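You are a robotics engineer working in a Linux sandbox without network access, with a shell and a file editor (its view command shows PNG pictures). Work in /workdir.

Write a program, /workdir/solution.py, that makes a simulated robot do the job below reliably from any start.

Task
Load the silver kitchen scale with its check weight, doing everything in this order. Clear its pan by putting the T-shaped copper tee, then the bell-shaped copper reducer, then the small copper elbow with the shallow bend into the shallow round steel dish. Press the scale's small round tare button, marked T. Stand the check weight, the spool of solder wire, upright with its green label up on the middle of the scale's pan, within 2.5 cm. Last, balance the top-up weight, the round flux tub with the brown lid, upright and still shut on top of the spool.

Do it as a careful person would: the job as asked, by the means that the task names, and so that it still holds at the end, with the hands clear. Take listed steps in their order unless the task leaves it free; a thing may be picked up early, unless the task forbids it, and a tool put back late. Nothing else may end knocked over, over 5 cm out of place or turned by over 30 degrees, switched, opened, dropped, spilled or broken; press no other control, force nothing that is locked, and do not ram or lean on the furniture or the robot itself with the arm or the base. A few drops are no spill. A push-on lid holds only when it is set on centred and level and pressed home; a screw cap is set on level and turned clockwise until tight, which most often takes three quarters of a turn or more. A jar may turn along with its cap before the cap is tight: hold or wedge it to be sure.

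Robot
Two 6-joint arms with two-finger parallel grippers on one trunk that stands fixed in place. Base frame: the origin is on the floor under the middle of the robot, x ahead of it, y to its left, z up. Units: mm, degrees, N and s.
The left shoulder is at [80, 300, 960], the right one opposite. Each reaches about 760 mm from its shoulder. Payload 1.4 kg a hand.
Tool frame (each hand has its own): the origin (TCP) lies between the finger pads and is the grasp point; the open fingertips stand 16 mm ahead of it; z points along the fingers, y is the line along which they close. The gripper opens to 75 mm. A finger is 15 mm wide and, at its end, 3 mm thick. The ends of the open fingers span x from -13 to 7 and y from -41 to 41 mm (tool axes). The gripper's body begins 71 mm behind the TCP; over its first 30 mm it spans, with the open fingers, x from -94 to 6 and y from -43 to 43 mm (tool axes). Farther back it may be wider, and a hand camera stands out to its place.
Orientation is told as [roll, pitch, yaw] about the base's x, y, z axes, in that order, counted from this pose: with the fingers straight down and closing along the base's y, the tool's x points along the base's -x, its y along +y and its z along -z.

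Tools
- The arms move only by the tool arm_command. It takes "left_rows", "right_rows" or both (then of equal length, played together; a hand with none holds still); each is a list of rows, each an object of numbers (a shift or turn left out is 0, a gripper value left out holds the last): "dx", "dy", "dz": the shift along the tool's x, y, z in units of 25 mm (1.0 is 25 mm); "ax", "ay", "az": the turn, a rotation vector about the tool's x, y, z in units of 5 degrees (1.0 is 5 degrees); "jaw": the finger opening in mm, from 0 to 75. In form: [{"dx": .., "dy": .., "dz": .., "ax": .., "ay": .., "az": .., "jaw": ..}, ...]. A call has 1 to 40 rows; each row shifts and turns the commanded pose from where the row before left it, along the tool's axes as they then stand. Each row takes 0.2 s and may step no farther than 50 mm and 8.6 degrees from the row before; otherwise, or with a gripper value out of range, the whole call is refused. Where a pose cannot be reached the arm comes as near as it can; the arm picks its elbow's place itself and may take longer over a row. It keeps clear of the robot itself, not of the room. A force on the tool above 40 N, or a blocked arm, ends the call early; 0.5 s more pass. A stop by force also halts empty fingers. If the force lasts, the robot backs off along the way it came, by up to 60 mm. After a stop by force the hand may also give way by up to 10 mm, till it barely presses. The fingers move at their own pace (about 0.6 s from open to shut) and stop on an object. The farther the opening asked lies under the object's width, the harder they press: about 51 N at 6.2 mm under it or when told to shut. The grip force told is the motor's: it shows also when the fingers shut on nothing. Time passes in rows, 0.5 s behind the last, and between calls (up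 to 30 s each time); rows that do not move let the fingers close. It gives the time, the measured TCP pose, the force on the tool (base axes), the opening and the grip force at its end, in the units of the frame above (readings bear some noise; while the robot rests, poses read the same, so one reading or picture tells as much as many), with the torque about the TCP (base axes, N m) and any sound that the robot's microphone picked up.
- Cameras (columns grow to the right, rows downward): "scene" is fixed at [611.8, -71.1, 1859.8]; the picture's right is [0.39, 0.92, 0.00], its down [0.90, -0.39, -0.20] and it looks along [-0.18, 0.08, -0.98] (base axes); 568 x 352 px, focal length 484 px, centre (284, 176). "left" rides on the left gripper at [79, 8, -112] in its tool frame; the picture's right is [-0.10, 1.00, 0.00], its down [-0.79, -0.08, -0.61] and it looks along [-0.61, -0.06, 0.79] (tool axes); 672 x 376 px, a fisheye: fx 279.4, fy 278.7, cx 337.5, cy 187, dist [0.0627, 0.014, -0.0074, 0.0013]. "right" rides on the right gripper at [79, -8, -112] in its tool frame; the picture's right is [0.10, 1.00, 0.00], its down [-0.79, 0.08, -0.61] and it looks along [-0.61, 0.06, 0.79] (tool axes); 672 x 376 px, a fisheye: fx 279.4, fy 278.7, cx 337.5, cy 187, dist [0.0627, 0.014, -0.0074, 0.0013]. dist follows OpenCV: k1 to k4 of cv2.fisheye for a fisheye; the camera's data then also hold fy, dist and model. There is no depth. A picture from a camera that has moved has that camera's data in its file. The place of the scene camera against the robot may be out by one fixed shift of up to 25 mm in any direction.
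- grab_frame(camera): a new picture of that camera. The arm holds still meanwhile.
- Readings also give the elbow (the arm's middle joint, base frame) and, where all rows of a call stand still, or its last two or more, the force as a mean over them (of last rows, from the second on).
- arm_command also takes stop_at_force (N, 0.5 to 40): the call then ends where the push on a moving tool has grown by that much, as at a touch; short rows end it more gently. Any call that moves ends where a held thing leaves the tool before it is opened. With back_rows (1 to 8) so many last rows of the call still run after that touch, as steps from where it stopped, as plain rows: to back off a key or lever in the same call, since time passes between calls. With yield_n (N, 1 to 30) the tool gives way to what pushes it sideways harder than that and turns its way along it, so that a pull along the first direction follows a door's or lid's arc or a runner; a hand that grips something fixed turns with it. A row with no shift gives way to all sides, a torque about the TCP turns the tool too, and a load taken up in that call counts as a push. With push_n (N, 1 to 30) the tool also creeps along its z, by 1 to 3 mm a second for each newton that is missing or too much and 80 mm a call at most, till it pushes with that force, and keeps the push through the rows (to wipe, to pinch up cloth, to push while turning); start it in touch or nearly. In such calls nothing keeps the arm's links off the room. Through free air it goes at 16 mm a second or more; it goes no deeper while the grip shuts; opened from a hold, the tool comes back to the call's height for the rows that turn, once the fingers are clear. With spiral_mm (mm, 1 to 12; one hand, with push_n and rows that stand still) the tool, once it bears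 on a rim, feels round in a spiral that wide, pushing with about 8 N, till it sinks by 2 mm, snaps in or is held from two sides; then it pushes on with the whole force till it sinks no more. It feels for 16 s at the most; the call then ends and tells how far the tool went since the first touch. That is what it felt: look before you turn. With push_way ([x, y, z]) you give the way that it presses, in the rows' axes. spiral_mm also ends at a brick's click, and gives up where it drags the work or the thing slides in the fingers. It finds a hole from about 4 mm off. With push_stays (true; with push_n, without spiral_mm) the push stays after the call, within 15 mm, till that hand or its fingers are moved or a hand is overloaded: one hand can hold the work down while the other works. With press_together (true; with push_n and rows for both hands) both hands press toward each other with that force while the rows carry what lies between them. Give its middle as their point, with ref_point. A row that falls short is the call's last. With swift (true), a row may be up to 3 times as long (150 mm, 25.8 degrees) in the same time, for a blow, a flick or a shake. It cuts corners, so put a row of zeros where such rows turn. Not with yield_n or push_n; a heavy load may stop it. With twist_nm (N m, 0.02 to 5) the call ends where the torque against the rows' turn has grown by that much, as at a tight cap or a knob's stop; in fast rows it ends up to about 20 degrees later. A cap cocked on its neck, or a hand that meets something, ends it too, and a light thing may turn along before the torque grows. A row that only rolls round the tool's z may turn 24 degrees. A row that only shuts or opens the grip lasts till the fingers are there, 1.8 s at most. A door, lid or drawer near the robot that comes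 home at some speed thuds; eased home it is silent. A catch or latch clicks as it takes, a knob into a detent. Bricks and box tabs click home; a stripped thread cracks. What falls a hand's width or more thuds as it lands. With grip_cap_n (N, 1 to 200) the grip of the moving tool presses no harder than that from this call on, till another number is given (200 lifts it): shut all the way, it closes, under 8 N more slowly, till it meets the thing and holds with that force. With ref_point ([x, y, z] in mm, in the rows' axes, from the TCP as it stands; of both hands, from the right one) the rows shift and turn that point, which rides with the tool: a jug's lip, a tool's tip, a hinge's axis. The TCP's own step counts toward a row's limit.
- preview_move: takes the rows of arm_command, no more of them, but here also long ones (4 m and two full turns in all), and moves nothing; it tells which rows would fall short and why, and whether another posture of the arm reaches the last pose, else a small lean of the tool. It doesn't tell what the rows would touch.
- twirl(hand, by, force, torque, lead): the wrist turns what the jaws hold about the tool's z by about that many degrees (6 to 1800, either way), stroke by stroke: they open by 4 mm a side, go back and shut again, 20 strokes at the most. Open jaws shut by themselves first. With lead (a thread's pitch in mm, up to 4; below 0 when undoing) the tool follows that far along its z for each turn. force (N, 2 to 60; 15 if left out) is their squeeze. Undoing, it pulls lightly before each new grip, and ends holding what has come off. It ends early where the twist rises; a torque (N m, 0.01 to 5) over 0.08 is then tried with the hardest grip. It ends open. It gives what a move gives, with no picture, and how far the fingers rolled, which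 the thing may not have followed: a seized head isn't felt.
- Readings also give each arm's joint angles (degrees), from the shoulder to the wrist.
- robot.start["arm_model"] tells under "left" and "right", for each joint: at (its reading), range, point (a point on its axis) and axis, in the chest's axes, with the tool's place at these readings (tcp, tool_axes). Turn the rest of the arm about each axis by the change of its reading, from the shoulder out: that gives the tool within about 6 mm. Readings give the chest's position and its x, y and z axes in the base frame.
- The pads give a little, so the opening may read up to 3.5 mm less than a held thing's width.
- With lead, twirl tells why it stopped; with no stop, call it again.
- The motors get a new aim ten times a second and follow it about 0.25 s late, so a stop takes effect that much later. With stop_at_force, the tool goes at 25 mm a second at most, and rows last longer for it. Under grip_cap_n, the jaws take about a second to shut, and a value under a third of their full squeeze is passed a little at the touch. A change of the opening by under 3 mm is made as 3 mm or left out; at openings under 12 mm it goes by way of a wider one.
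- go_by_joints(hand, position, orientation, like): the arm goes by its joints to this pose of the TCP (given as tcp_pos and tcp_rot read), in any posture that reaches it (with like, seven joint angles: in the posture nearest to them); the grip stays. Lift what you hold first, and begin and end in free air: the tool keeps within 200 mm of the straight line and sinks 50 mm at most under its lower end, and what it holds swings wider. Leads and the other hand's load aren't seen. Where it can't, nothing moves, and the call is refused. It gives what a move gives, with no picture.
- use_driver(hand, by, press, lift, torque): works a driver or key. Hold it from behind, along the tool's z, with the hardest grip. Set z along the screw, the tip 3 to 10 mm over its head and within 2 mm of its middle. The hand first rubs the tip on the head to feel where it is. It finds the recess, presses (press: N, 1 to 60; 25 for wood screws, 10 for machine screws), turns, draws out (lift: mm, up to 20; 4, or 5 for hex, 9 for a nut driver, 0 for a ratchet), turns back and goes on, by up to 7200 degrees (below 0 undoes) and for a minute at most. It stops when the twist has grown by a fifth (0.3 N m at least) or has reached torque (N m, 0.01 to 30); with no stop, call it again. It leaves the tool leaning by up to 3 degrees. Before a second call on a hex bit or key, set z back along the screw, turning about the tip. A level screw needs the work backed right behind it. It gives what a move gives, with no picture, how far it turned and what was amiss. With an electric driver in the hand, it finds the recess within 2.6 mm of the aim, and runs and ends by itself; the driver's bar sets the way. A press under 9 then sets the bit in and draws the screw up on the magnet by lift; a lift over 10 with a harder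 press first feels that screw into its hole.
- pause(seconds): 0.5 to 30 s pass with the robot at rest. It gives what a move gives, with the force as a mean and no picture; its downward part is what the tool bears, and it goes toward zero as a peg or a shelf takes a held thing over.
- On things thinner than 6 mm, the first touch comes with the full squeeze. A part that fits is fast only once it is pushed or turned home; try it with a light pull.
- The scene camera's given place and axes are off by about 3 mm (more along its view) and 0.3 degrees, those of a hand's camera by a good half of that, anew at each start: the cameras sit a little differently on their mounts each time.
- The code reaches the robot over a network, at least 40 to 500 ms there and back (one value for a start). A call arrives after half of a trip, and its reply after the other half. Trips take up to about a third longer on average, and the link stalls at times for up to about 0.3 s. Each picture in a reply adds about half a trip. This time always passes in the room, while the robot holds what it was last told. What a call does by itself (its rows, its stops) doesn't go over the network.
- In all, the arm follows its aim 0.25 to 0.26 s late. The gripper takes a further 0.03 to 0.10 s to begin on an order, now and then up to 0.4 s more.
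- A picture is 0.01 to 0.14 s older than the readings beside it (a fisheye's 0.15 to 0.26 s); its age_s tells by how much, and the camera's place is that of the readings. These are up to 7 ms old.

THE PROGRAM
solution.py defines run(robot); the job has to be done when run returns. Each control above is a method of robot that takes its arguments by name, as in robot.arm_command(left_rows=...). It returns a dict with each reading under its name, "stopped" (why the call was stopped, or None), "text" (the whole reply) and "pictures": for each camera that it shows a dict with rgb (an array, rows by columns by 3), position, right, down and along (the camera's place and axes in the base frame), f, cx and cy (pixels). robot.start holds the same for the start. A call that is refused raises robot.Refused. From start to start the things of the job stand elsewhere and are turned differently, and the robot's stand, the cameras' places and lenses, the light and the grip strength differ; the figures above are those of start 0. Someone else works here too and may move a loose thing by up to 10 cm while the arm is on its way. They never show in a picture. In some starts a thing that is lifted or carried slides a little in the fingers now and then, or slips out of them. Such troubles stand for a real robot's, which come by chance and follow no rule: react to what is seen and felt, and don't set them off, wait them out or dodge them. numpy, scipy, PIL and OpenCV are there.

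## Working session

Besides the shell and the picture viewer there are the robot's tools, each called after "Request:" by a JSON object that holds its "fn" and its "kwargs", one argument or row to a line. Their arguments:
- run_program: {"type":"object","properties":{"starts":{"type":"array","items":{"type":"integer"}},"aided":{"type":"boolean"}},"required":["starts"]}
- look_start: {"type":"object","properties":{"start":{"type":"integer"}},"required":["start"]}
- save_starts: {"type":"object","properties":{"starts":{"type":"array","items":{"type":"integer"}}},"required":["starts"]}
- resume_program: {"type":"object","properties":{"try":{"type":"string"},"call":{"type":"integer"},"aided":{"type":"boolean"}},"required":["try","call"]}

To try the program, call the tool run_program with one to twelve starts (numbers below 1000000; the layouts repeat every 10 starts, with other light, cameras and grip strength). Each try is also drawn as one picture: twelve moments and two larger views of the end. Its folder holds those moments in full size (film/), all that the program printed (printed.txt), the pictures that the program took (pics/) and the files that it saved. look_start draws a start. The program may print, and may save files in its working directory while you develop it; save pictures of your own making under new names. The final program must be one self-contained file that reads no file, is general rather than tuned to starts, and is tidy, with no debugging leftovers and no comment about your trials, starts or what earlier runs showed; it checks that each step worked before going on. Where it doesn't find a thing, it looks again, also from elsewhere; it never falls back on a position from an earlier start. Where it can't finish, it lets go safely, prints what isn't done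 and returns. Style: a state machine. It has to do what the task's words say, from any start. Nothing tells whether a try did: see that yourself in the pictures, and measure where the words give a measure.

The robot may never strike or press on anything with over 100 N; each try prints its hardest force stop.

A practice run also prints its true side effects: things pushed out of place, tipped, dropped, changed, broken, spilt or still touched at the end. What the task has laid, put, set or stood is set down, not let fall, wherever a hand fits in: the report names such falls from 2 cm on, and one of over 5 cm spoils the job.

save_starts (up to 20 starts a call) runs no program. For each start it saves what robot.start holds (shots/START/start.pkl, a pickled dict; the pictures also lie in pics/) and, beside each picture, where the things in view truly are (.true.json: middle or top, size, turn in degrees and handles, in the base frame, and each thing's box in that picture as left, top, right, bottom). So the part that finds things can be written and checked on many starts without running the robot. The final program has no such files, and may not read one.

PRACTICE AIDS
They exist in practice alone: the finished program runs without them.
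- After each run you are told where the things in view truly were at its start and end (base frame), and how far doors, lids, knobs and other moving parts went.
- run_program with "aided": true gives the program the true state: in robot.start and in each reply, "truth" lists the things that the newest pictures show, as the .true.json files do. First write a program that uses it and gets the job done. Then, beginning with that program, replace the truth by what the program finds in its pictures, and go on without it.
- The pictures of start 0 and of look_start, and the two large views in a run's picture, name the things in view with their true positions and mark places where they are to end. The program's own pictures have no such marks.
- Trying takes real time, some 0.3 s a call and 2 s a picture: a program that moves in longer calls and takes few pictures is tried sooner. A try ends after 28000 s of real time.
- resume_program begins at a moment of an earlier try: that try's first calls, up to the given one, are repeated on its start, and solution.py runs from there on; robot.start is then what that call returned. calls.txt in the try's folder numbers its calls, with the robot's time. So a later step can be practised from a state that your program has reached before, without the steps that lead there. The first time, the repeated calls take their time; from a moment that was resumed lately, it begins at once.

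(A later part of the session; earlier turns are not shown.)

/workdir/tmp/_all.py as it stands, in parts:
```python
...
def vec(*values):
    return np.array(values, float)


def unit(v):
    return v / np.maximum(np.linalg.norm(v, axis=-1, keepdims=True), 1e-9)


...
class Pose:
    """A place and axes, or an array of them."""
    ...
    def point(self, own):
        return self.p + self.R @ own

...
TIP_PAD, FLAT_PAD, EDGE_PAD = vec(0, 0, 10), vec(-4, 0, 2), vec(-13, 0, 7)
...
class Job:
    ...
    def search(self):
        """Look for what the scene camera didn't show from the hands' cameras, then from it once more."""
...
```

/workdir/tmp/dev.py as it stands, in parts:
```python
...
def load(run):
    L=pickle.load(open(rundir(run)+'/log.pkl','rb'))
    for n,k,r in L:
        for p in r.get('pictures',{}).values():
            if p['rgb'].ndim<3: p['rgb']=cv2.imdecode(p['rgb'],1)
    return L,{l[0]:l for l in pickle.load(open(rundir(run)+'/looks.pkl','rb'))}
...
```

```bash
cd /workdir; sed -n '/^approach tub/,/^search/p' runs/029_start209/dbg.txt | cut -c1-170 | head -48; cat tmp/v.py; cat tmp/crop.py
```

```text
approach tub None call 140 t 343.4
    go 141 to [335.  233.6 986.1] miss [ 1.   0.3 -0. ] 0.3 ln43 w75.0 F [-0.2  0.3  1.9]
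    look 142 s180 err [-19.3   8.6   6.3] [-2.5 -0.6 -3.3] sca45/91 dis61/25 tub57/73 tee59/22 red73/46 elb0/17 spo50/37
    go 143 to [363.1 227.6 945.9] miss [-0.1  0.2 -2.1] 0.3 ln43 w75.0 F [-1.  -0.5  1.9]
    look 144 s142 err [-18.9   8.6   6.3] [-2.5 -0.6 -3.4] sca46/82 dis60/18 tub58/74 red74/40 spo49/16
take tub left call 144 t 352.2
    go 145 to [383.8 223.2 922.3] miss [-1.1  0.6 -1.2] 0.3 ln43 w75.0 F [-4.3  0.  -1.7]
    look 146 s109 err [-19.6   9.1   6.1] [-2.6 -0.6 -3.4] sca41/68 dis56/12 tub56/66d4 red72/35 spo50/12
    grip 147 (0, 200) 73.9 48.6
lift tub left call 147 t 359.7
    go 148 to [382.  223.8 945. ] miss [2.  0.3 3.2] 0.6 ln44 w73.9 F [ 1.2 -0.9 -0.3]
    look 149 s116 err [-19.6   9.8   6.1] [-2.5 -0.6 -3.3] sca45/71 dis48/8 red74/22 spo53/32 tub56/63d3
    held [ 2.6 -2.2  1.3] tilt 0
carry tub left call 149 t 362.5
    go 150 to [503.1  44.7 995.1] miss [-1.4  1.  -0.3] 0.5 ln43 w73.9 F [-4.   2.9 -4.4]
    look 151 s143 err [-16.   14.8   4.1] [-2.2  0.5 -3.5] sca45/41 dis76/17 red65/25 spo56/55 tub67/65d2
    held [ 2.4 -2.3  0.9] tilt 0
set_down tub left call 151 t 368.2
    go 152 to [501.8  44.9 979.5] miss [ 2.2 -0.4  2. ] 0.6 ln43 w73.9 F [ 0.5 -0.1 -0.5]
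    look 153 s127 err [-16.1  14.6   4.3] [-2.1  0.4 -3.7] sca43/51 dis72/15 red68/23 spo58/36 tub66/65
    held [ 2.  -2.   1.3] tilt 0
    go 154 to [503.9  44.3 979.3] miss [ 0.8 -0.7  2. ] 0.6 ln44 w73.9 F [ 2.9 -1.6  4.6]
let_go tub left call 154 t 374.1
    grip 155 (75.0,) 75.0 0.1
    go 156 to [489.8  51.9 968.2] miss [ 7.1 -4.4 11.8] 2.9 ln47 w75.0 F [ 5.1 -3.6  1.7]
    look 157 s119 err [-16.1  14.9   5.7] [-2.1  0.  -3.8] sca38/51 dis63/15 red70/24 spo58/33 tub60/74d2
    go 158 to [ 471.8   62.8 1018. ] miss [-4.5  3.2 -8.5] 1.8 ln46 w75.0 F [ 4.1 -1.2 -0.1]
    look 159 s108 err [-17.1  14.    5.1] [-2.2  0.2 -3.7] sca45/58 dis66/20 tee3/6 red61/60 spo58/32 tub11/74
clear_view tub left call 159 t 381.9
    go 160 to [ 276.5  425.  1049.9] miss [-0.1  1.4  1.4] 0.7 ln16 w74.2 F [-2.7 -2.  -3.6]
survey tub None call 160 t 388.9
    seek scale 0.44 [495.8  29.6 895.9] 0 1
    seek dish 0.74 [549.2 245.7 895.9] 0 1
    seek tub 0.03 [532.6 138.6 895.9] 0 1
    seek reducer 0.64 [561.5 217.7 908.9] 0 1
    seek tee 0.48 [562.9 261.3 920.9] -5 1
    seek elbow 0.61 [512.7 232.9 917.7] -15 1
search tub None call 161 t 388.9
approach tub None call 168 t 413.5
recover tub None call 168 t 413.5
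clear_view tub None call 168 t 413.5
survey tub None call 168 t 413.5
    seek scale 0.44 [495.8  29.6 895.9] 0 1
    seek dish 0.74 [549.2 245.6 895.9] 0 1
    seek spool 0.52 [519.9  33.1 913.9] 36 1
    seek tub 0.33 [579.5 219.5 895.9] 0 1
    seek reducer 0.35 [564.3 247.  908.9] 0 1
    seek tee 0.33 [563.6 261.1 920.9] -5 1
# v.py RUN calls [cols] [raw]: overlay of looks
from dev import *
L,K=load(sys.argv[1]); ims=[]
for i in map(int,sys.argv[2].split(',')):
    c,th=looked(L,K,i)
    im=draw(c,th,1) if th and len(sys.argv)<5 else (c.rgb[::-1,::-1] if c.dist is not None else c.rgb).copy()
    cv2.putText(im,str(i),(5,20),0,0.6,(255,255,0),2); ims.append(im)
show(ims,int(sys.argv[3]) if len(sys.argv)>3 else 2)
# crop.py RUN calls name [cols]
from dev import *
L,K=load(sys.argv[1]); ims=[]
for i in map(int,sys.argv[2].split(',')):
    c,th=looked(L,K,i); t=[t for t in th if t.name==sys.argv[3]][0]; uv=c.project(t.corners()); m=(uv.min(0)+uv.max(0))/2; h=max(np.ptp(uv,axis=0))*0.7
    S=420/(2*h); M=np.array([[-S,0,210+S*m[0]],[0,-S,210+S*m[1]]]); im=cv2.warpAffine(c.rgb,M,(420,420),flags=cv2.INTER_CUBIC)
    o=Outline(c,th); e=o.evidence(c,1)[1].max(1)
    for p,k in zip(o.uv@M[:,:2].T+M[:,2],e): cv2.circle(im,np.int32(p.round()),1,(0,255,0) if k>.35 else (255,0,255),-1)
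    cv2.putText(im,str(i),(5,20),0,0.6,(255,255,0),2); ims.append(im)
show(ims,int(sys.argv[4]) if len(sys.argv)>4 else 3)
```

```bash
cd /workdir; sed -n '/^approach elbow/,/^aim/p' runs/029_start209/dbg.txt | cut -c1-170 | head -90
```

```text
approach elbow None call 43 t 116.6
    go 44 to [432.3  62.4 996. ] miss [-0.7 -0.6 -2.1] 0.7 ln42 w40.6 F [-2.7  5.1 -1.7]
    look 45 s132 err [-20.2  11.4  -2.3] [-2.7  2.5 -1.5] sca21/70 dis44/27 tub61/74 elb74/68 tee51/34 red59/42
    go 46 to [459.5  71.7 955.8] miss [ 1.6 -0.9 -2.4] 0.3 ln43 w40.6 F [ 2.6 -5.   1.6]
    look 47 s81 err [-18.7  10.7  -2.5] [-2.6  2.4 -2. ] sca38/68 dis39/22 tub60/58 elb0/67 tee15/19 red66/28
    seek elbow 0.18 [442.2 146.9 904.7] -166 1
    seek elbow 0.23 [432.1  49.3 922.7] 17 1
    look 49 s114 err [-18.4  10.9  -2.4] [-2.7  2.4 -2. ] sca41/70 dis41/22 tub60/58 elb64/67d6 tee15/19 red62/27
    go 50 to [404.   37.5 955.8] miss [-0.8  2.3 -0.5] 0.5 ln43 w40.6 F [ 2.3 -2.9  0. ]
    look 51 s108 err [-20.6  11.4  -4. ] [-2.4  2.8 -1.2] sca33/92 dis50/19 tub54/76 elb64/65 tee22/19 red68/11
take elbow left call 51 t 136.3
    go 52 to [419.   43.9 932.2] miss [ 1.  -0.2 -0. ] 0.4 ln43 w40.6 F [-1.  -1.   1.7]
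    look 53 s89 err [-19.9  10.5  -3.6] [-2.3  2.6 -1.5] sca28/89 dis47/19 tub43/76 elb60/65 tee35/15 red68/9
    grip 54 (0, 30) 18.2 26.1
lift elbow left call 54 t 144.6
    go 55 to [420.   44.1 955.5] miss [ 1.1 -1.2 -0.6] 0.4 ln43 w18.2 F [ 1.  -1.8  1.2]
    look 56 s124 err [-19.7  10.8  -3.6] [-2.4  2.8 -1.5] sca32/91 dis48/30 tub57/76 tee20/18 red72/39 elb54/35
    held [ 0.5 -1.2 -0.5] tilt 4
carry elbow left call 56 t 147.4
    go 57 to [507.9 239.7 965. ] miss [-0.8 -2.   2.3] 0.3 ln36 w18.2 F [-4.5 -0.3 -2.4]
    look 58 s112 err [-16.4  12.3   5.8] [-2.7 -0.3 -3.1] sca28/34 dis58/46 tub87/10 tee52/47 red61/38 elb48/43d3
    held [ 0.8  0.1 -1.1] tilt 10
    go 59 to [505.4 244.5 964.9] miss [-0.3  0.5  1.9] 0.4 ln43 w18.2 F [ 4.  -1.9  0.2]
    look 60 s117 err [-17.   12.2   6.6] [-2.1 -0.6 -3.5] sca37/37 dis50/41 tub82/14 tee52/43 red65/39 elb45/68d4
    held [ 0.  -1.6  2. ] tilt 4
    go 61 to [507.8 239.7 963.1] miss [-1.1  0.7  0.1] 0.3 ln32 w18.2 F [-5.4  1.8 -1.6]
    look 62 s90 err [-16.1  13.7   6. ] [-3.1 -0.3 -2.9] sca20/30 dis56/45 tub87/12 tee50/39 red57/33 elb40/32
    held [ 2.7  3.  -5.2] tilt 11
    go 63 to [507.8 236.4 968.1] miss [ 1.3 -0.3 -0.4] 0.2 ln44 w18.2 F [-0.3 -0.8  1.2]
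    look 64 s160 err [-16.6  12.7   7.2] [-2.2 -0.7 -3.7] sca38/53 dis55/47 spo37/30 tub83/14 tee50/49 red69/46 elb57/68
    held [ 5.   2.1 -5.1] tilt 14
recover elbow left call 64 t 162.7
    go 65 to [413.9  36.9 948.3] miss [ 0.4 -0.5 -1. ] 0.7 ln56 w18.2 F [-2.9  5.3 -1.8]
    go 66 to [413.9  36.9 934.3] miss [0.4 0.3 1.4] 0.2 ln56 w18.2 F [ 0.3 -0.9  2.6]
    go 67 to [414.3  37.2 931.7] miss [ 0.3 -0.4  3.9] 0.2 ln56 w18.2 F [ 0.  -1.1  3.4]
let_go elbow left call 67 t 172.8
    grip 68 (26.2,) 26.0 0.0
    go 69 to [385.2  21.7 966.7] miss [-0.3 -0.6 -2.9] 0.5 ln56 w26.0 F [ 0.1  1.3 -2.2]
    look 70 s141 err [-21.   13.9  -8.4] [-1.8  3.9 -0.4] sca42/97 dis55/29 tub44/77 tee8/14 red72/35 elb65/69d4
clear_view elbow left call 70 t 177.2
    go 71 to [ 276.5  425.  1049.9] miss [0.3 0.9 1.5] 0.7 ln15 w37.0 F [-1.6 -2.6 -1.8]
survey elbow None call 71 t 184.0
    seek scale 0.46 [495.9  29.6 895.9] 0 1
    seek dish 0.74 [549.2 245.6 895.9] 0 1
    seek spool 0.62 [ 451.4 -239.5  895.9] 0 1
    seek tub 0.58 [394.9 219.2 895.9] 0 1
    seek reducer 0.62 [561.5 217.7 908.9] 0 1
    seek tee 0.48 [562.9 261.2 920.9] -5 1
    seek elbow 0.57 [424.6  40.9 922.7] -4 1
approach elbow None call 72 t 184.0
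    go 73 to [378.5  27.  998.6] miss [-2.1  3.2 -2.6] 0.8 ln39 w41.2 F [-2.8  5.3 -2.6]
    look 74 s175 err [-21.9  11.1  -3.6] [-2.2  3.  -1.4] sca32/95 dis44/27 spo57/36 tub57/74 tee30/22 red65/44 elb75/69
    go 75 to [403.6  34.9 956.9] miss [ 2.1 -2.4  1.2] 0.4 ln40 w41.2 F [-0.8 -0.4  1. ]
    look 76 s131 err [-20.6  10.2  -3.2] [-2.3  2.7 -1.8] sca35/90 dis39/20 spo28/10 tub55/76 tee23/20 red67/31 elb71/64
take elbow left call 76 t 198.2
    go 77 to [418.6  39.7 932.5] miss [ 0.8 -1.1  0. ] 0.4 ln40 w41.2 F [-0.9 -0.4  1.3]
    look 78 s99 err [-19.9  10.1  -2.5] [-2.4  2.6 -1.8] sca33/87 dis40/19 tub47/76 tee16/16 red76/11 elb62/67
    grip 79 (0, 30) 17.9 31.0
lift elbow left call 79 t 206.8
    go 80 to [419.7  39.  954.3] miss [-0.4 -0.8 -3. ] 0.4 ln40 w17.9 F [ 2.5 -2.   0.9]
    look 81 s123 err [-19.9  10.8  -2.6] [-2.5  2.8 -1.7] sca34/93 dis43/29 tub57/75 tee11/19 red69/39 elb63/31d2
    held [ 0.8 -1.3  0.4] tilt 7
carry elbow left call 81 t 209.6
    go 82 to [507.6 240.  964.2] miss [-0.8  1.7  0.2] 0.6 ln34 w17.9 F [-2.2  0.  -0.4]
    look 83 s103 err [-16.3  12.5   6.2] [-2.9 -0.3 -3.2] sca23/31 dis58/45 tub88/12 tee55/43 red57/37 elb39/38d2
    held [ 1.2 -0.1  0.1] tilt 11
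    go 84 to [505.6 243.4 963.7] miss [-0.2 -0.5 -0.3] 0.2 ln40 w17.9 F [ 4.4 -0.1  1.4]
    look 85 s81 err [-16.5  13.1   5.2] [-2.3 -0.1 -3.5] sca22/25 dis54/41 tub80/12 tee45/37 red61/30 elb36/38
    held [-0.1  4.3 -1.3] tilt 4
    go 86 to [513.4 232.9 962.6] miss [ 0.5  0.4 -0.1] 0.3 ln39 w17.9 F [0.3 0.2 0.7]
    look 87 s84 err [-16.5  13.7   5.4] [-2.4 -0.1 -3.4] sca22/26 dis52/47 tee44/37 red62/38 elb37/58d2
    held [ 0.9 -0.4  0.7] tilt 9
    go 88 to [506.3 236.2 963.5] miss [ 0.8 -0.4  1.5] 0.4 ln39 w17.9 F [ 1.7  0.8 -0.2]
    look 89 s72 err [-16.9  13.1   4.3] [-2.5  0.2 -3.3] sca21/21 dis53/41 tee45/37 red58/32 elb37/35
    held [1.  0.2 1.3] tilt 10
set_down elbow left call 89 t 225.1
    go 90 to [506.3 235.9 926.8] miss [-0.6  0.2 -0.5] 0.1 ln39 w17.9 F [0.  0.4 2.7]
    look 91 s63 err [-17.1  12.5   4.3] [-2.6  0.2 -3.4] sca34/21 dis51/29 tub73/25 tee44/18 red66/16 elb44/14
    held [0.9 0.2 0.6] tilt 8
    go 92 to [505.5 235.6 924.4] miss [ 0.7 -0.3  1.2] 0.3 ln39 w17.9 F [-0.5 -0.2  2.6]
let_go elbow left call 92 t 231.8
    grip 93 (25.9,) 26.0 0.0
    go 94 to [481.2 232.1 965.7] miss [-0.4  0.2 -0.6] 0.3 ln39 w26.0 F [-0.3  1.2 -1.9]
    look 95 s91 err [-17.6  12.4   4.5] [-2.6  0.2 -3.2] sca23/25 dis50/42 tub57/18 tee52/35 red68/42 elb22/39
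clear_view elbow left call 95 t 236.2
    go 96 to [ 276.5  425.  1049.9] miss [-1.5  0.6 -1.6] 0.4 ln15 w37.0 F [-2.2 -1.7 -1.5]
survey elbow None call 96 t 242.0
    seek scale 0.44 [495.8  29.6 895.9] 0 1
    seek dish 0.74 [549.2 245.7 895.9] 0 1
    seek spool 0.62 [ 451.4 -239.5  895.9] 0 1
```

```bash
cd /workdir/tmp; python3 v.py 029_start209 146,153,157,159 2; cd ..; for r in runs/02[6-9]_*; do echo $r; sed -n '/^let_go tub/,/^clear_view/p' $r/dbg.txt | grep -E "go [0-9]" | cut -c1-110; done
```

```text
runs/026_start106
    go 133 to [542.5 -29.6 958.8] miss [1.3 0.5 2.2] 0.3 ln52 w75.0 F [4.7 2.9 0.6]
    go 135 to [517.  -44.2 994.6] miss [1.3 1.  2.6] 0.5 ln52 w75.0 F [4.3 2.  0.6]
runs/026_start108
runs/026_start109
    go 110 to [485.4  48.6 960.7] miss [-0.7 -0.5  1.9] 0.0 ln44 w74.9 F [ 3.8 -1.6  0.6]
    go 112 to [ 460.1   63.3 1000.9] miss [-1.1  0.3  0.7] 0.1 ln45 w74.9 F [ 4.3 -1.8  0.6]
runs/026_start140
    go 134 to [556.   56.7 942.8] miss [ 0.1 -0.1  0. ] 0.2 ln64 w74.9 F [ 4.1 -2.   0.9]
    go 136 to [525.3  73.1 969.5] miss [0.7 0.2 0.4] 0.3 ln64 w74.9 F [ 3.8 -1.2 -0.6]
runs/027_start103
    go 108 to [490.3  75.5 989.7] miss [-0.1  0.2  0. ] 0.5 ln44 w74.9 F [ 3.  -2.   0.2]
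    go 110 to [ 465.2   87.9 1028.9] miss [ 1.1  0.2 -0.3] 0.2 ln44 w74.9 F [-0.5 -0.8 -2.9]
runs/027_start104
    go 113 to [508.2  53.4 967.2] miss [ 1.5 -1.5  2.6] 0.4 ln57 w75.0 F [ 3.8 -1.4  0.7]
    go 115 to [ 480.8   69.4 1001.4] miss [ 0.8 -1.2  1.8] 0.5 ln57 w75.0 F [ 3.6 -0.7  0.6]
runs/027_start105
    go 113 to [522.   28.5 970.1] miss [-0.6  0.4  0.8] 0.3 ln44 w75.0 F [ 4.3 -2.8  0.5]
    go 115 to [ 497.3   43.3 1009.2] miss [-1.5 -0.  -0.9] 0.7 ln44 w75.0 F [ 1.   0.6 -2.6]
runs/027_start108
    go 116 to [511.4 -20.2 975.9] miss [ 0.7 -0.7 -0.9] 0.1 ln44 w75.1 F [ 5.1 -3.9  0.2]
    go 118 to [ 489.3   -4.8 1013.6] miss [-1.   0.1 -0.2] 0.2 ln45 w75.1 F [ 4.6 -4.3  1.1]
runs/027_start140
    go 123 to [568.7  59.5 939.9] miss [ 0.1 -0.8  0.5] 0.1 ln44 w74.9 F [ 5.7 -2.3  1.6]
    go 125 to [544.3  71.9 977.6] miss [-1.1 -0.1 -0.4] 0.2 ln45 w74.9 F [ 4.7 -1.   1.4]
runs/028_start200
    go 113 to [551.9  46.4 966.1] miss [-1.6  0.2 -0.6] 0.2 ln43 w75.0 F [ 5.6 -3.6  1.6]
    go 115 to [ 526.    58.6 1004.5] miss [-1.6 -1.2 -1.5] 0.4 ln43 w75.0 F [ 4.7 -2.2  1.3]
runs/028_start201
    go 117 to [482.3  87.6 962.5] miss [ 1.6  0.4 -0.6] 0.2 ln44 w75.0 F [ 4.2 -2.   1.5]
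    go 119 to [ 458.9   99.3 1000.8] miss [-0.2 -0.4 -0.7] 0.3 ln44 w75.0 F [-0.3  0.1 -1.8]
runs/028_start202
    go 109 to [487.1  43.2 955.2] miss [ 0.4 -0.9  2. ] 0.1 ln44 w75.1 F [ 4.7 -3.4  0.2]
    go 111 to [463.6  56.4 995.7] miss [-1.   0.8 -1.9] 0.4 ln44 w75.1 F [ 0.7  0.  -2.5]
runs/028_start203
    go 111 to [489.8  76.  968. ] miss [0.3 0.9 0.7] 0.3 ln44 w75.1 F [ 2.7 -2.6  0.2]
    go 113 to [ 464.8   88.6 1007.5] miss [-0.4 -0.5  1.3] 0.5 ln44 w75.1 F [ 2.  -1.1 -1.6]
runs/028_start206
    go 129 to [557.4 -15.  967.5] miss [2.1 0.9 0.6] 0.4 ln43 w74.9 F [ 5.8 -4.3  2.2]
    go 131 to [ 535.5   -0.2 1007.2] miss [2.7 0.7 0.6] 0.5 ln44 w74.9 F [ 3.4 -2.5  1.5]
runs/029_start204
    go 111 to [490.2  47.3 966.2] miss [ 5.5 -2.8  7.1] 1.9 ln46 w75.0 F [ 4.3 -1.8  1. ]
    go 113 to [ 471.    58.9 1011.7] miss [ 0.7 -0.3 -1.2] 0.3 ln46 w75.0 F [ 2.3 -0.9 -0.8]
runs/029_start205
    go 110 to [496.   21.5 970.1] miss [ 0.5 -0.1  0. ] 0.1 ln44 w75.0 F [ 4. -3.  1.]
    go 112 to [ 473.6   36.8 1008.5] miss [-2.7 -0.4 -3. ] 0.9 ln43 w75.0 F [ 0.7 -1.  -1.5]
runs/029_start207
    go 112 to [441.3 -10.1 966.6] miss [ 7.6 -4.8 10.3] 2.5 ln46 w75.0 F [ 3.3 -3.3  1.4]
    go 114 to [439.5  -8.8 958.6] miss [ 1.5 -0.2 -0.4] 0.3 ln46 w75.0 F [ 3.9 -3.   0.6]
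    go 116 to [418.9   8.7 993.6] miss [ 1.6 -0.2  2.1] 0.3 ln46 w75.0 F [ 3.2 -2.3  0.5]
runs/029_start208
    go 147 to [515.5   3.6 951.2] miss [-0.9 -0.2 -0.5] 0.1 ln44 w75.0 F [ 5.5 -2.5  1.1]
    go 149 to [491.4  19.  989.7] miss [-0.7 -1.2 -0. ] 0.2 ln44 w75.0 F [ 4.6 -3.4  0.5]
runs/029_start209
    go 156 to [489.8  51.9 968.2] miss [ 7.1 -4.4 11.8] 2.9 ln47 w75.0 F [ 5.1 -3.6  1.7]
    go 158 to [ 471.8   62.8 1018. ] miss [-4.5  3.2 -8.5] 1.8 ln46 w75.0 F [ 4.1 -1.2 -0.1]
runs/029_start216
    go 114 to [544.  -55.8 966.6] miss [0.8 1.6 1.7] 0.4 ln51 w75.0 F [8.3 3.9 2.1]
    go 116 to [ 517.5  -69.1 1002.3] miss [ 1.3 -0.1  1.4] 0.4 ln52 w75.0 F [4.6 2.1 1. ]
runs/029_start217
    go 110 to [444.1 -13.6 968.3] miss [ 1.4 -0.6  0.2] 0.1 ln44 w75.0 F [ 4.  -3.2  0.8]
    go 112 to [ 423.     2.7 1006.9] miss [ 0.2 -0.8  0.1] 0.2 ln45 w75.0 F [ 1.6 -2.7  0.4]
runs/029_start218
    go 114 to [505.7 -18.7 955.1] miss [-0.3 -0.4  0.9] 0.2 ln45 w75.0 F [ 4.2 -2.9  1.4]
    go 116 to [482.3  -2.8 994.8] miss [-0.4 -0.7 -0.9] 0.1 ln45 w75.0 F [ 2.5 -3.   0.7]
```

View /workdir/tmp/z.png

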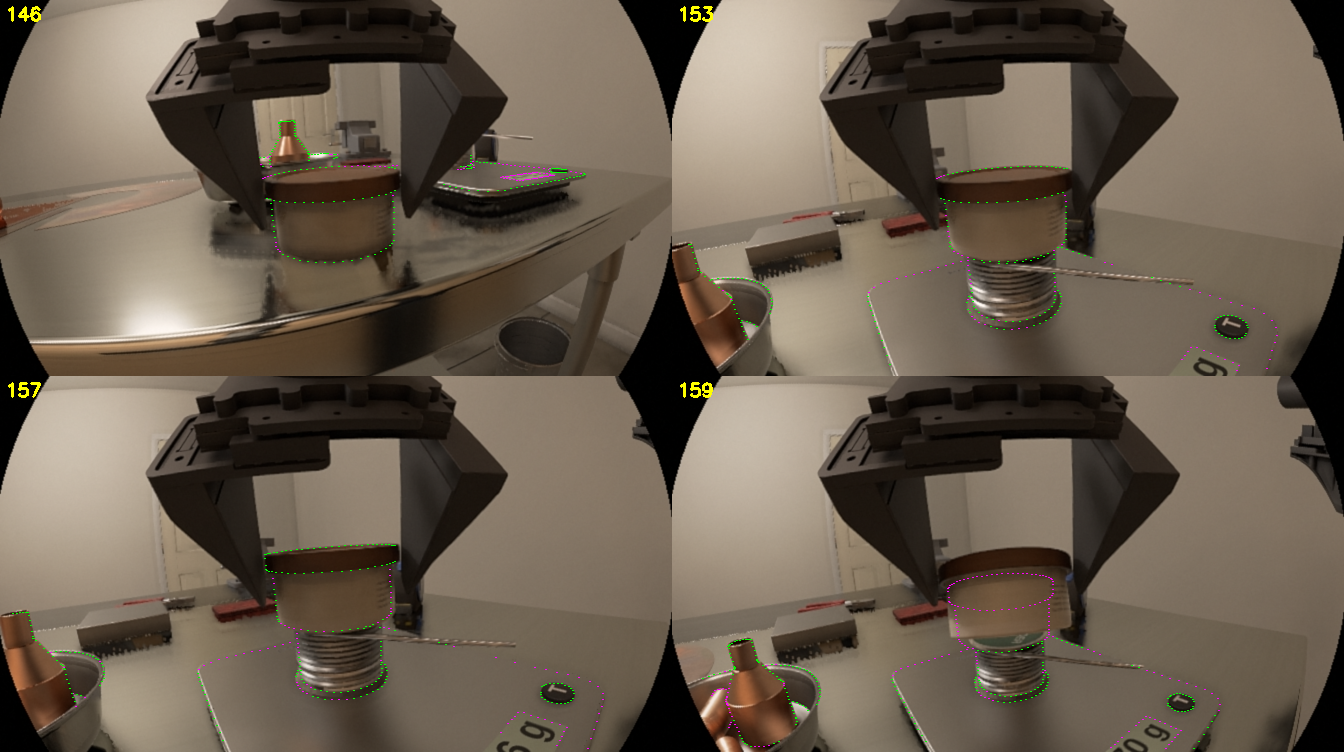

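```bash
cd /workdir/tmp; cat dev.py | head -60; cat > rel.py <<'E'
from dev import *
import glob,re,pickle
n=unit(vec(-30,0,17))
for d in sorted(glob.glob('/workdir/runs/02[2-9]_*')+glob.glob('/workdir/runs/03*')):
    try: K={k[0]:k for k in pickle.load(open(d+'/looks.pkl','rb'))}
    except Exception: continue
    st='';out=[]
    for l in open(d+'/dbg.txt'):
        w=l.split()
        if l[0]!=' ': st=w[0]+':'+w[1] if len(w)>1 else ''
        elif w[0]=='look' and st in('take:tub','set_down:tub','let_go:tub','lift:tub'):
            k=K[int(w[1])]; t=[x for x in k[4] if x[0]=='tub'][0]; hand=Pose(k[6],k[7]); tub=Pose(t[1],t[2])
            own=hand.own(tub.point(vec(0,0,34)))
            out.append(f"{st[:3]} {(own-EDGE_PAD)@n:.1f}/{np.linalg.norm(hand.p-tub.point(vec(0,0,30))):.0f}")
        elif w[0]=='grip' and st=='take:tub': out.append('w'+w[-2])
        elif w[0]=='go' and st=='let_go:tub':
            m=[float(x) for x in re.search(r'miss \[([^]]*)\]',l)[1].split()]; out.append(f'm{np.linalg.norm(m):.0f}')
    print(d.split('/')[-1],' '.join(out))
E
python3 rel.py
```

```text
import sys,pickle,json,glob,time,os
src=''.join(open(f).read() for f in sorted(glob.glob('/workdir/src/[a-z]_*.py')))
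open('/workdir/tmp/_all.py','w').write(src)
sys.path.insert(0,'/workdir/tmp')
import _all
from _all import *
np.set_printoptions(precision=1,suppress=True,linewidth=200)
def rpy2R(r): return Rotation.from_euler('xyz',r,degrees=True).as_matrix()@TOOL_DOWN
def start_of(i): return pickle.load(open(f'/workdir/shots/{i}/start.pkl','rb'))
def truth_things(i):
    T={t['name']:t for t in json.load(open(f'/workdir/shots/{i%10}/pics/000_scene.true.json'))['things']}
    c=lambda n:np.array(T[n].get('centre',T[n].get('top')))
    f=lambda n,d=(0,0):np.r_[c(n)[:2]+d,T[n]['foot_top_z'][0]]
    s=c('kitchen scale pan')-PAN_MIDDLE
    return [Thing('scale',s),Thing('dish',f('steel parts dish')),Thing('spool',f('solder wire spool',(33,0))),Thing('tub',s+[-100,190,0]),
      Thing('tee',s+[48,40,30]),Thing('elbow',s+[-15,49.3,26.8]),Thing('reducer',f('copper reducer coupling'))]
def draw(cam,things,S=2,flip=True):
    im=cv2.resize(cam.rgb,None,fx=S,fy=S,interpolation=cv2.INTER_CUBIC)
    o=Outline(cam,things)
    if len(o.owner):
      e=o.evidence(cam,1)[1].max(1)
      for uv,k in zip(o.uv,e):
        x,y=np.int32(np.round((uv+.5)*S-.5)); im[y:y+2 if S>2 else y+1,x:x+2]=(0,255,0) if k>0.35 else (255,0,255)
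    return im[::-1,::-1].copy() if flip and cam.dist is not None else im
def show(ims,cols=2,path='/workdir/tmp/z.png'):
    ims=list(ims); h=max(i.shape[0] for i in ims); w=max(i.shape[1] for i in ims)
    ims=[np.pad(i,((0,h-i.shape[0]),(0,w-i.shape[1]),(0,0))) for i in ims]
    while len(ims)%cols: ims.append(ims[0]*0)
    cv2.imwrite(path,np.vstack([np.hstack(ims[i:i+cols]) for i in range(0,len(ims),cols)])[:,:,::-1])
def frames(run):
    L=pickle.load(open(glob.glob(f'/workdir/runs/{run}*/log.pkl')[0],'rb')); last=None; out=[]
    for n,k,r in L:
        if 'left_tcp_pos' in r: last=r
        if n=='grab_frame': out.append((k['camera'],r['pictures'][k['camera']],last))
    return out,L
def rundir(run): return glob.glob(f'/workdir/runs/{run}*')[0] if not os.path.isdir(f'/workdir/runs/{run}') else f'/workdir/runs/{run}'
def load(run):
    L=pickle.load(open(rundir(run)+'/log.pkl','rb'))
    for n,k,r in L:
        for p in r.get('pictures',{}).values():
            if p['rgb'].ndim<3: p['rgb']=cv2.imdecode(p['rgb'],1)
    return L,{l[0]:l for l in pickle.load(open(rundir(run)+'/looks.pkl','rb'))}
def reading(L,i):
    while 'left_tcp_pos' not in L[i][2]: i-=1
    return L[i][2]
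def looked(L,K,i):
    side=L[i][1]['camera']; c=Camera(L[i][2]['pictures'][side])
    if i not in K: return c,[]
    r=reading(L,i); blind_spots(c,Pose(r[side+'_tcp_pos'],rpy2R(r[side+'_tcp_rot'])),r[side+'_width'])
    c.p,c.R=K[i][2:4]; return c,[Thing(*t) for t in K[i][4]]
022_start1 tak 3.8/18 w73.7 lif 7.3/21 set 4.9/19 m1 let 26.1/41 m2 let 40.8/67
022_start2 tak 4.7/19 w73.9 lif 8.6/22 set 7.6/21 m1 let 28.2/42 m2 let 42.1/68
022_start7 tak 3.7/18 w72.6 lif 10.9/25 set 16.2/31 m2 let 31.2/62
022_start9 
026_start106 tak 2.9/17 w73.3 lif 9.6/24 set 9.1/23 m3 let 28.9/42 m3 let 42.4/73
026_start108 
026_start109 tak 4.3/18 w73.8 lif 8.9/23 set 10.6/25 m2 let 33.7/48 m1 let 51.2/76
026_start140 tak 6.3/20 w73.6 lif 7.3/21 set 8.3/25 m0 let 29.1/43 m1 let 43.1/78
027_start103 tak 3.8/18 w73.5 lif 9.5/24 set 5.4/19 m0 let 25.8/41 m1 let 42.7/66
027_start104 tak 4.7/19 w73.7 lif 6.0/20 set 8.3/23 m3 let 27.7/41 m2 let 41.4/76
027_start105 tak 2.1/16 w73.5 lif 4.1/18 set 4.7/19 m1 let 25.9/40 m2 let 45.1/69
027_start108 tak 3.7/18 w73.4 lif 6.1/20 set 6.6/21 m1 let 26.8/42 m1 let 45.0/69
027_start140 tak 5.0/19 w73.6 lif 6.8/21 set 8.1/22 m1 let 27.7/42 m1 let 47.7/72
028_start200 tak 4.0/18 w73.6 lif 8.9/23 set 6.7/21 m2 let 29.2/44 m2 let 47.2/70
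028_start201 tak 6.1/20 w73.3 lif 6.7/20 set 9.4/23 m2 let 28.8/44 m1 let 45.6/68
028_start202 tak 6.2/20 w73.6 lif 7.5/21 set 8.6/22 m2 let 28.9/43 m2 let 48.6/71
028_start203 tak 3.1/17 w74.0 lif 4.0/18 set 4.3/18 m1 let 25.2/40 m1 let 41.1/66
028_start206 tak 3.3/17 w73.1 lif 4.6/19 set 4.9/19 m2 let 24.7/40 m3 let 39.0/64
029_start204 tak 5.0/19 w73.9 lif 6.9/21 set 8.3/22 m9 let 18.8/33 m1 let 31.7/61
029_start205 tak 5.7/20 w73.6 lif 5.5/19 set 9.8/24 m1 let 30.0/45 m4 let 50.7/72
029_start207 tak 2.0/16 w73.6 lif 3.6/18 set 4.5/18 m14 let 8.6/22 m2 let 23.4/41 m3 let 37.5/59
029_start208 tak 2.6/16 w73.7 lif 3.6/17 set 3.6/17 m1 let 27.9/43 m1 let 44.0/67
029_start209 tak 5.2/19 w73.9 lif 7.1/21 set 7.9/22 m14 let 13.3/27 m10 let 40.1/66
029_start216 tak 3.4/18 w73.5 lif 6.3/20 set 6.9/21 m2 let 25.9/40 m2 let 43.7/69
029_start217 tak 5.3/20 w73.6 lif 8.8/23 set 11.6/26 m2 let 31.6/46 m1 let 47.6/72
029_start218 tak 3.2/17 w73.7 lif 8.8/23 set 10.2/24 m1 let 31.0/45 m1 let 48.2/72
```

```bash
cd /workdir; sed -n '/^approach tee/,/^carry tee/p' runs/029_start208/dbg.txt | grep -vE "seek (scale|dish|spool|tub|reducer|elbow)" | cut -c1-150 | head -90; cd tmp; python3 - <<'E'
from dev import *
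L,K=load('029_start208')
for i in (12,13,24,25,36,37,48,49):
    print(i,L[i][0],len(L[i][1].get('left_rows',[])),L[i][2].get('left_width'),L[i][2].get('left_grip_force'),L[i][2].get('left_tcp_pos'),[l for l in L[i][2]['text'].split('\n') if not l.startswith(('left','right','chest'))])
E
```

```text
approach tee None call 3 t 7.4
    go 4 to [ 365.    90.6 1026.2] miss [ 0.4 -1.2  0. ] 0.4 ln20 w38.0 F [-2.2  2.1 -1.8]
    look 5 s169 err [ 12.4  14.7 -10.4] [1.1 2.7 0. ] sca54/75 dis59/58 tub67/54 red52/20 tee65/17 elb64/50
    go 6 to [515.2  35.9 978.8] miss [-0.6 -1.3 -1.6] 0.3 ln46 w58.0 F [-4.8  4.3 -1.5]
    look 7 s156 err [ 16.7  19.4 -17.6] [ 1.6  2.5 -0.7] sca31/41 dis47/51 spo42/69 red53/62 tee59/50 elb45/72
    go 8 to [543.3  32.6 940.1] miss [ 0.4 -0.7  0.7] 0.3 ln46 w58.0 F [-4.8  3.2 -1.4]
    look 9 s97 err [ 16.6  18.2 -18.5] [ 1.5  2.5 -1.1] sca23/27 dis26/39 spo36/52 red52/59 tee45/46 elb43/71
take tee left call 9 t 30.3
    go 10 to [559.5  31.5 917.4] miss [ 1.  -0.7  0.1] 0.2 ln46 w58.0 F [-5.4  4.5 -0.6]
    look 11 s73 err [ 16.8  18.2 -18.8] [ 1.5  2.5 -1.1] sca39/22 dis28/40 spo36/18 red48/58 tee35/32 elb39/68
    grip 12 (0, 30) 38.2 25.9
lift tee left call 12 t 38.0
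    ! 13 ['stopped in row 10 (left hand): the held thing left the tool; the commanded pose is now the measured one']
recover tee left call 14 t 42.5
    go 15 to [534.   31.9 978.2] miss [-0.5  2.2  0.1] 0.3 ln47 w0.0 F [ 5.3 -3.9  1.8]
clear_view tee left call 15 t 44.9
    go 16 to [ 276.6  425.2 1049.8] miss [-1.  -0.4 -0.7] 0.3 ln15 w38.0 F [-2.4 -2.7 -3.5]
survey tee None call 16 t 51.5
    seek tee 0.53 [570.9  27.6 911.2] -2 1
approach tee None call 17 t 51.5
    go 18 to [515.3  36.9 978.8] miss [ 2.7 -0.8  0.5] 0.5 ln46 w58.0 F [-4.1  5.3 -2.4]
    look 19 s155 err [ 17.4  19.4 -18. ] [ 1.5  2.5 -1. ] sca21/29 dis42/52 spo46/70 red54/63 elb50/62 tee62/51
    go 20 to [543.4  34.9 940.1] miss [-0.7 -1.1 -0.6] 0.3 ln46 w58.0 F [-4.3  3.5 -0.6]
    look 21 s108 err [ 16.7  18.3 -18.5] [ 1.5  2.5 -1.2] sca24/25 dis28/39 spo38/57 red55/59 elb46/69 tee48/44
take tee left call 21 t 65.4
    go 22 to [560.2  34.8 917.4] miss [-0.4  0.2  0.3] 0.3 ln46 w58.0 F [-4.5  3.8  0.3]
    look 23 s66 err [ 16.9  18.5 -18.6] [ 1.5  2.5 -1.3] sca34/20 dis32/35 red50/50 elb41/69 tee37/36
    grip 24 (0, 30) 38.9 26.2
lift tee left call 24 t 72.9
    ! 25 ['stopped in row 6 (left hand): the held thing left the tool; the commanded pose is now the measured one']
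recover tee left call 26 t 76.3
    go 27 to [532.7  33.4 989.1] miss [-0.4  1.1 -1.1] 0.2 ln47 w0.0 F [ 3.5 -0.9 -0.2]
clear_view tee left call 27 t 79.0
    go 28 to [ 276.6  425.2 1049.8] miss [-1.8 -0.5 -1.6] 1.1 ln14 w38.0 F [-1.6 -2.4 -2.6]
survey tee None call 28 t 85.7
    seek tee 0.53 [569.9  27.3 911.2] -3 1
approach tee None call 29 t 85.7
    go 30 to [514.4  36.9 978.8] miss [-0.6  0.1 -0.3] 0.4 ln46 w58.0 F [-3.8  3.6 -0.6]
    look 31 s160 err [ 17.6  19.5 -17.8] [ 1.5  2.5 -1.1] sca23/33 dis43/52 spo43/69 red56/63 elb54/69 tee60/52
    go 32 to [542.7  34.8 940.1] miss [-0.7  1.5 -1.6] 0.4 ln46 w58.0 F [-5.2  3.1 -1.3]
    look 33 s105 err [ 16.9  18.2 -18.4] [ 1.5  2.5 -1.3] sca21/25 dis29/40 spo36/56 red55/59 elb47/68 tee49/44
take tee left call 33 t 99.8
    go 34 to [559.8  34.3 917.4] miss [-0.6 -0.9 -0.7] 0.3 ln46 w58.0 F [-5.9  3.7 -1. ]
    look 35 s67 err [ 17.   18.1 -18.7] [ 1.5  2.5 -1.4] sca23/19 dis31/37 spo38/5 red53/53 elb45/65 tee36/33
    grip 36 (0, 30) 38.7 25.6
lift tee left call 36 t 107.2
    ! 37 ['stopped in row 9 (left hand): the held thing left the tool; the commanded pose is now the measured one']
recover tee left call 38 t 110.6
    grip 39 (58,) 57.8 0.0
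    go 40 to [533.8  31.6 981.3] miss [ 0.8 -0.2 -0.6] 0.2 ln47 w57.8 F [ 3.6 -1.9 -0.1]
clear_view tee left call 40 t 114.8
    go 41 to [ 276.6  425.2 1049.8] miss [-1.1  0.1  0.3] 0.3 ln15 w37.7 F [ 1.  -0.4 -0.3]
survey tee None call 41 t 121.5
    seek tee 0.54 [569.1  31.9 911.2] -2 1
approach tee None call 42 t 121.5
    go 43 to [513.4  41.  978.8] miss [ 0.2  0.8 -0.1] 0.1 ln46 w57.8 F [-4.3  4.2 -2.2]
    look 44 s158 err [ 17.7  19.6 -17.6] [ 1.5  2.5 -1.1] sca24/33 dis43/52 spo43/70 red55/62 elb55/72 tee60/49
    go 45 to [542.3  39.2 940.1] miss [-0.  -1.4 -0.1] 0.3 ln46 w57.8 F [-4.4  3.5 -0.4]
    look 46 s107 err [ 17.1  18.1 -18.6] [ 1.5  2.5 -1.3] sca21/25 dis28/39 spo38/54 red55/59 elb49/68 tee50/43
take tee left call 46 t 136.1
    go 47 to [559.4  38.9 917.4] miss [ 0.  -0.8 -0.5] 0.3 ln46 w57.8 F [-5.4  3.4 -0.3]
    look 48 s68 err [ 17.3  18.2 -18.3] [ 1.6  2.4 -1.3] sca33/22 dis48/31 red52/44 elb40/68 tee35/35
    grip 49 (0, 30) 38.9 27.8
lift tee left call 49 t 143.7
    go 50 to [560.2  38.6 941.6] miss [ 1.5 -1.1  1.5] 0.4 ln47 w38.9 F [ 0.2 -0.1  0.9]
    look 51 s69 err [ 17.2  18.4 -18.8] [ 1.4  2.6 -1.3] sca19/22 dis30/40 spo29/9 red50/44 elb55/56 tee57/29d2
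    held [-1.1 -1.3 -0.3] tilt 4
carry tee left call 51 t 146.3
12 arm_command 8 38.2 25.9 [544.8, 12.3, 936.6] ['clock: 38.0']
13 arm_command 10 0.0 43.8 [545.8, 11.6, 959.6] ['clock: 41.7', 'stopped in row 10 (left hand): the held thing left the tool; the commanded pose is now the measured one']
24 arm_command 8 38.9 26.2 [544.3, 16.2, 937.5] ['clock: 72.9']
25 arm_command 10 0.0 43.9 [544.5, 14.6, 970.2] ['clock: 75.6', 'stopped in row 6 (left hand): the held thing left the tool; the commanded pose is now the measured one']
36 arm_command 8 38.7 25.6 [542.8, 15.7, 935.5] ['clock: 107.2']
37 arm_command 10 14.2 0.2 [545.6, 12.8, 962.8] ['clock: 109.8', 'stopped in row 9 (left hand): the held thing left the tool; the commanded pose is now the measured one']
48 grab_frame 0 None None None ['taken']
49 arm_command 8 38.9 27.8 [542.9, 20.4, 935.9] ['clock: 143.7']
```

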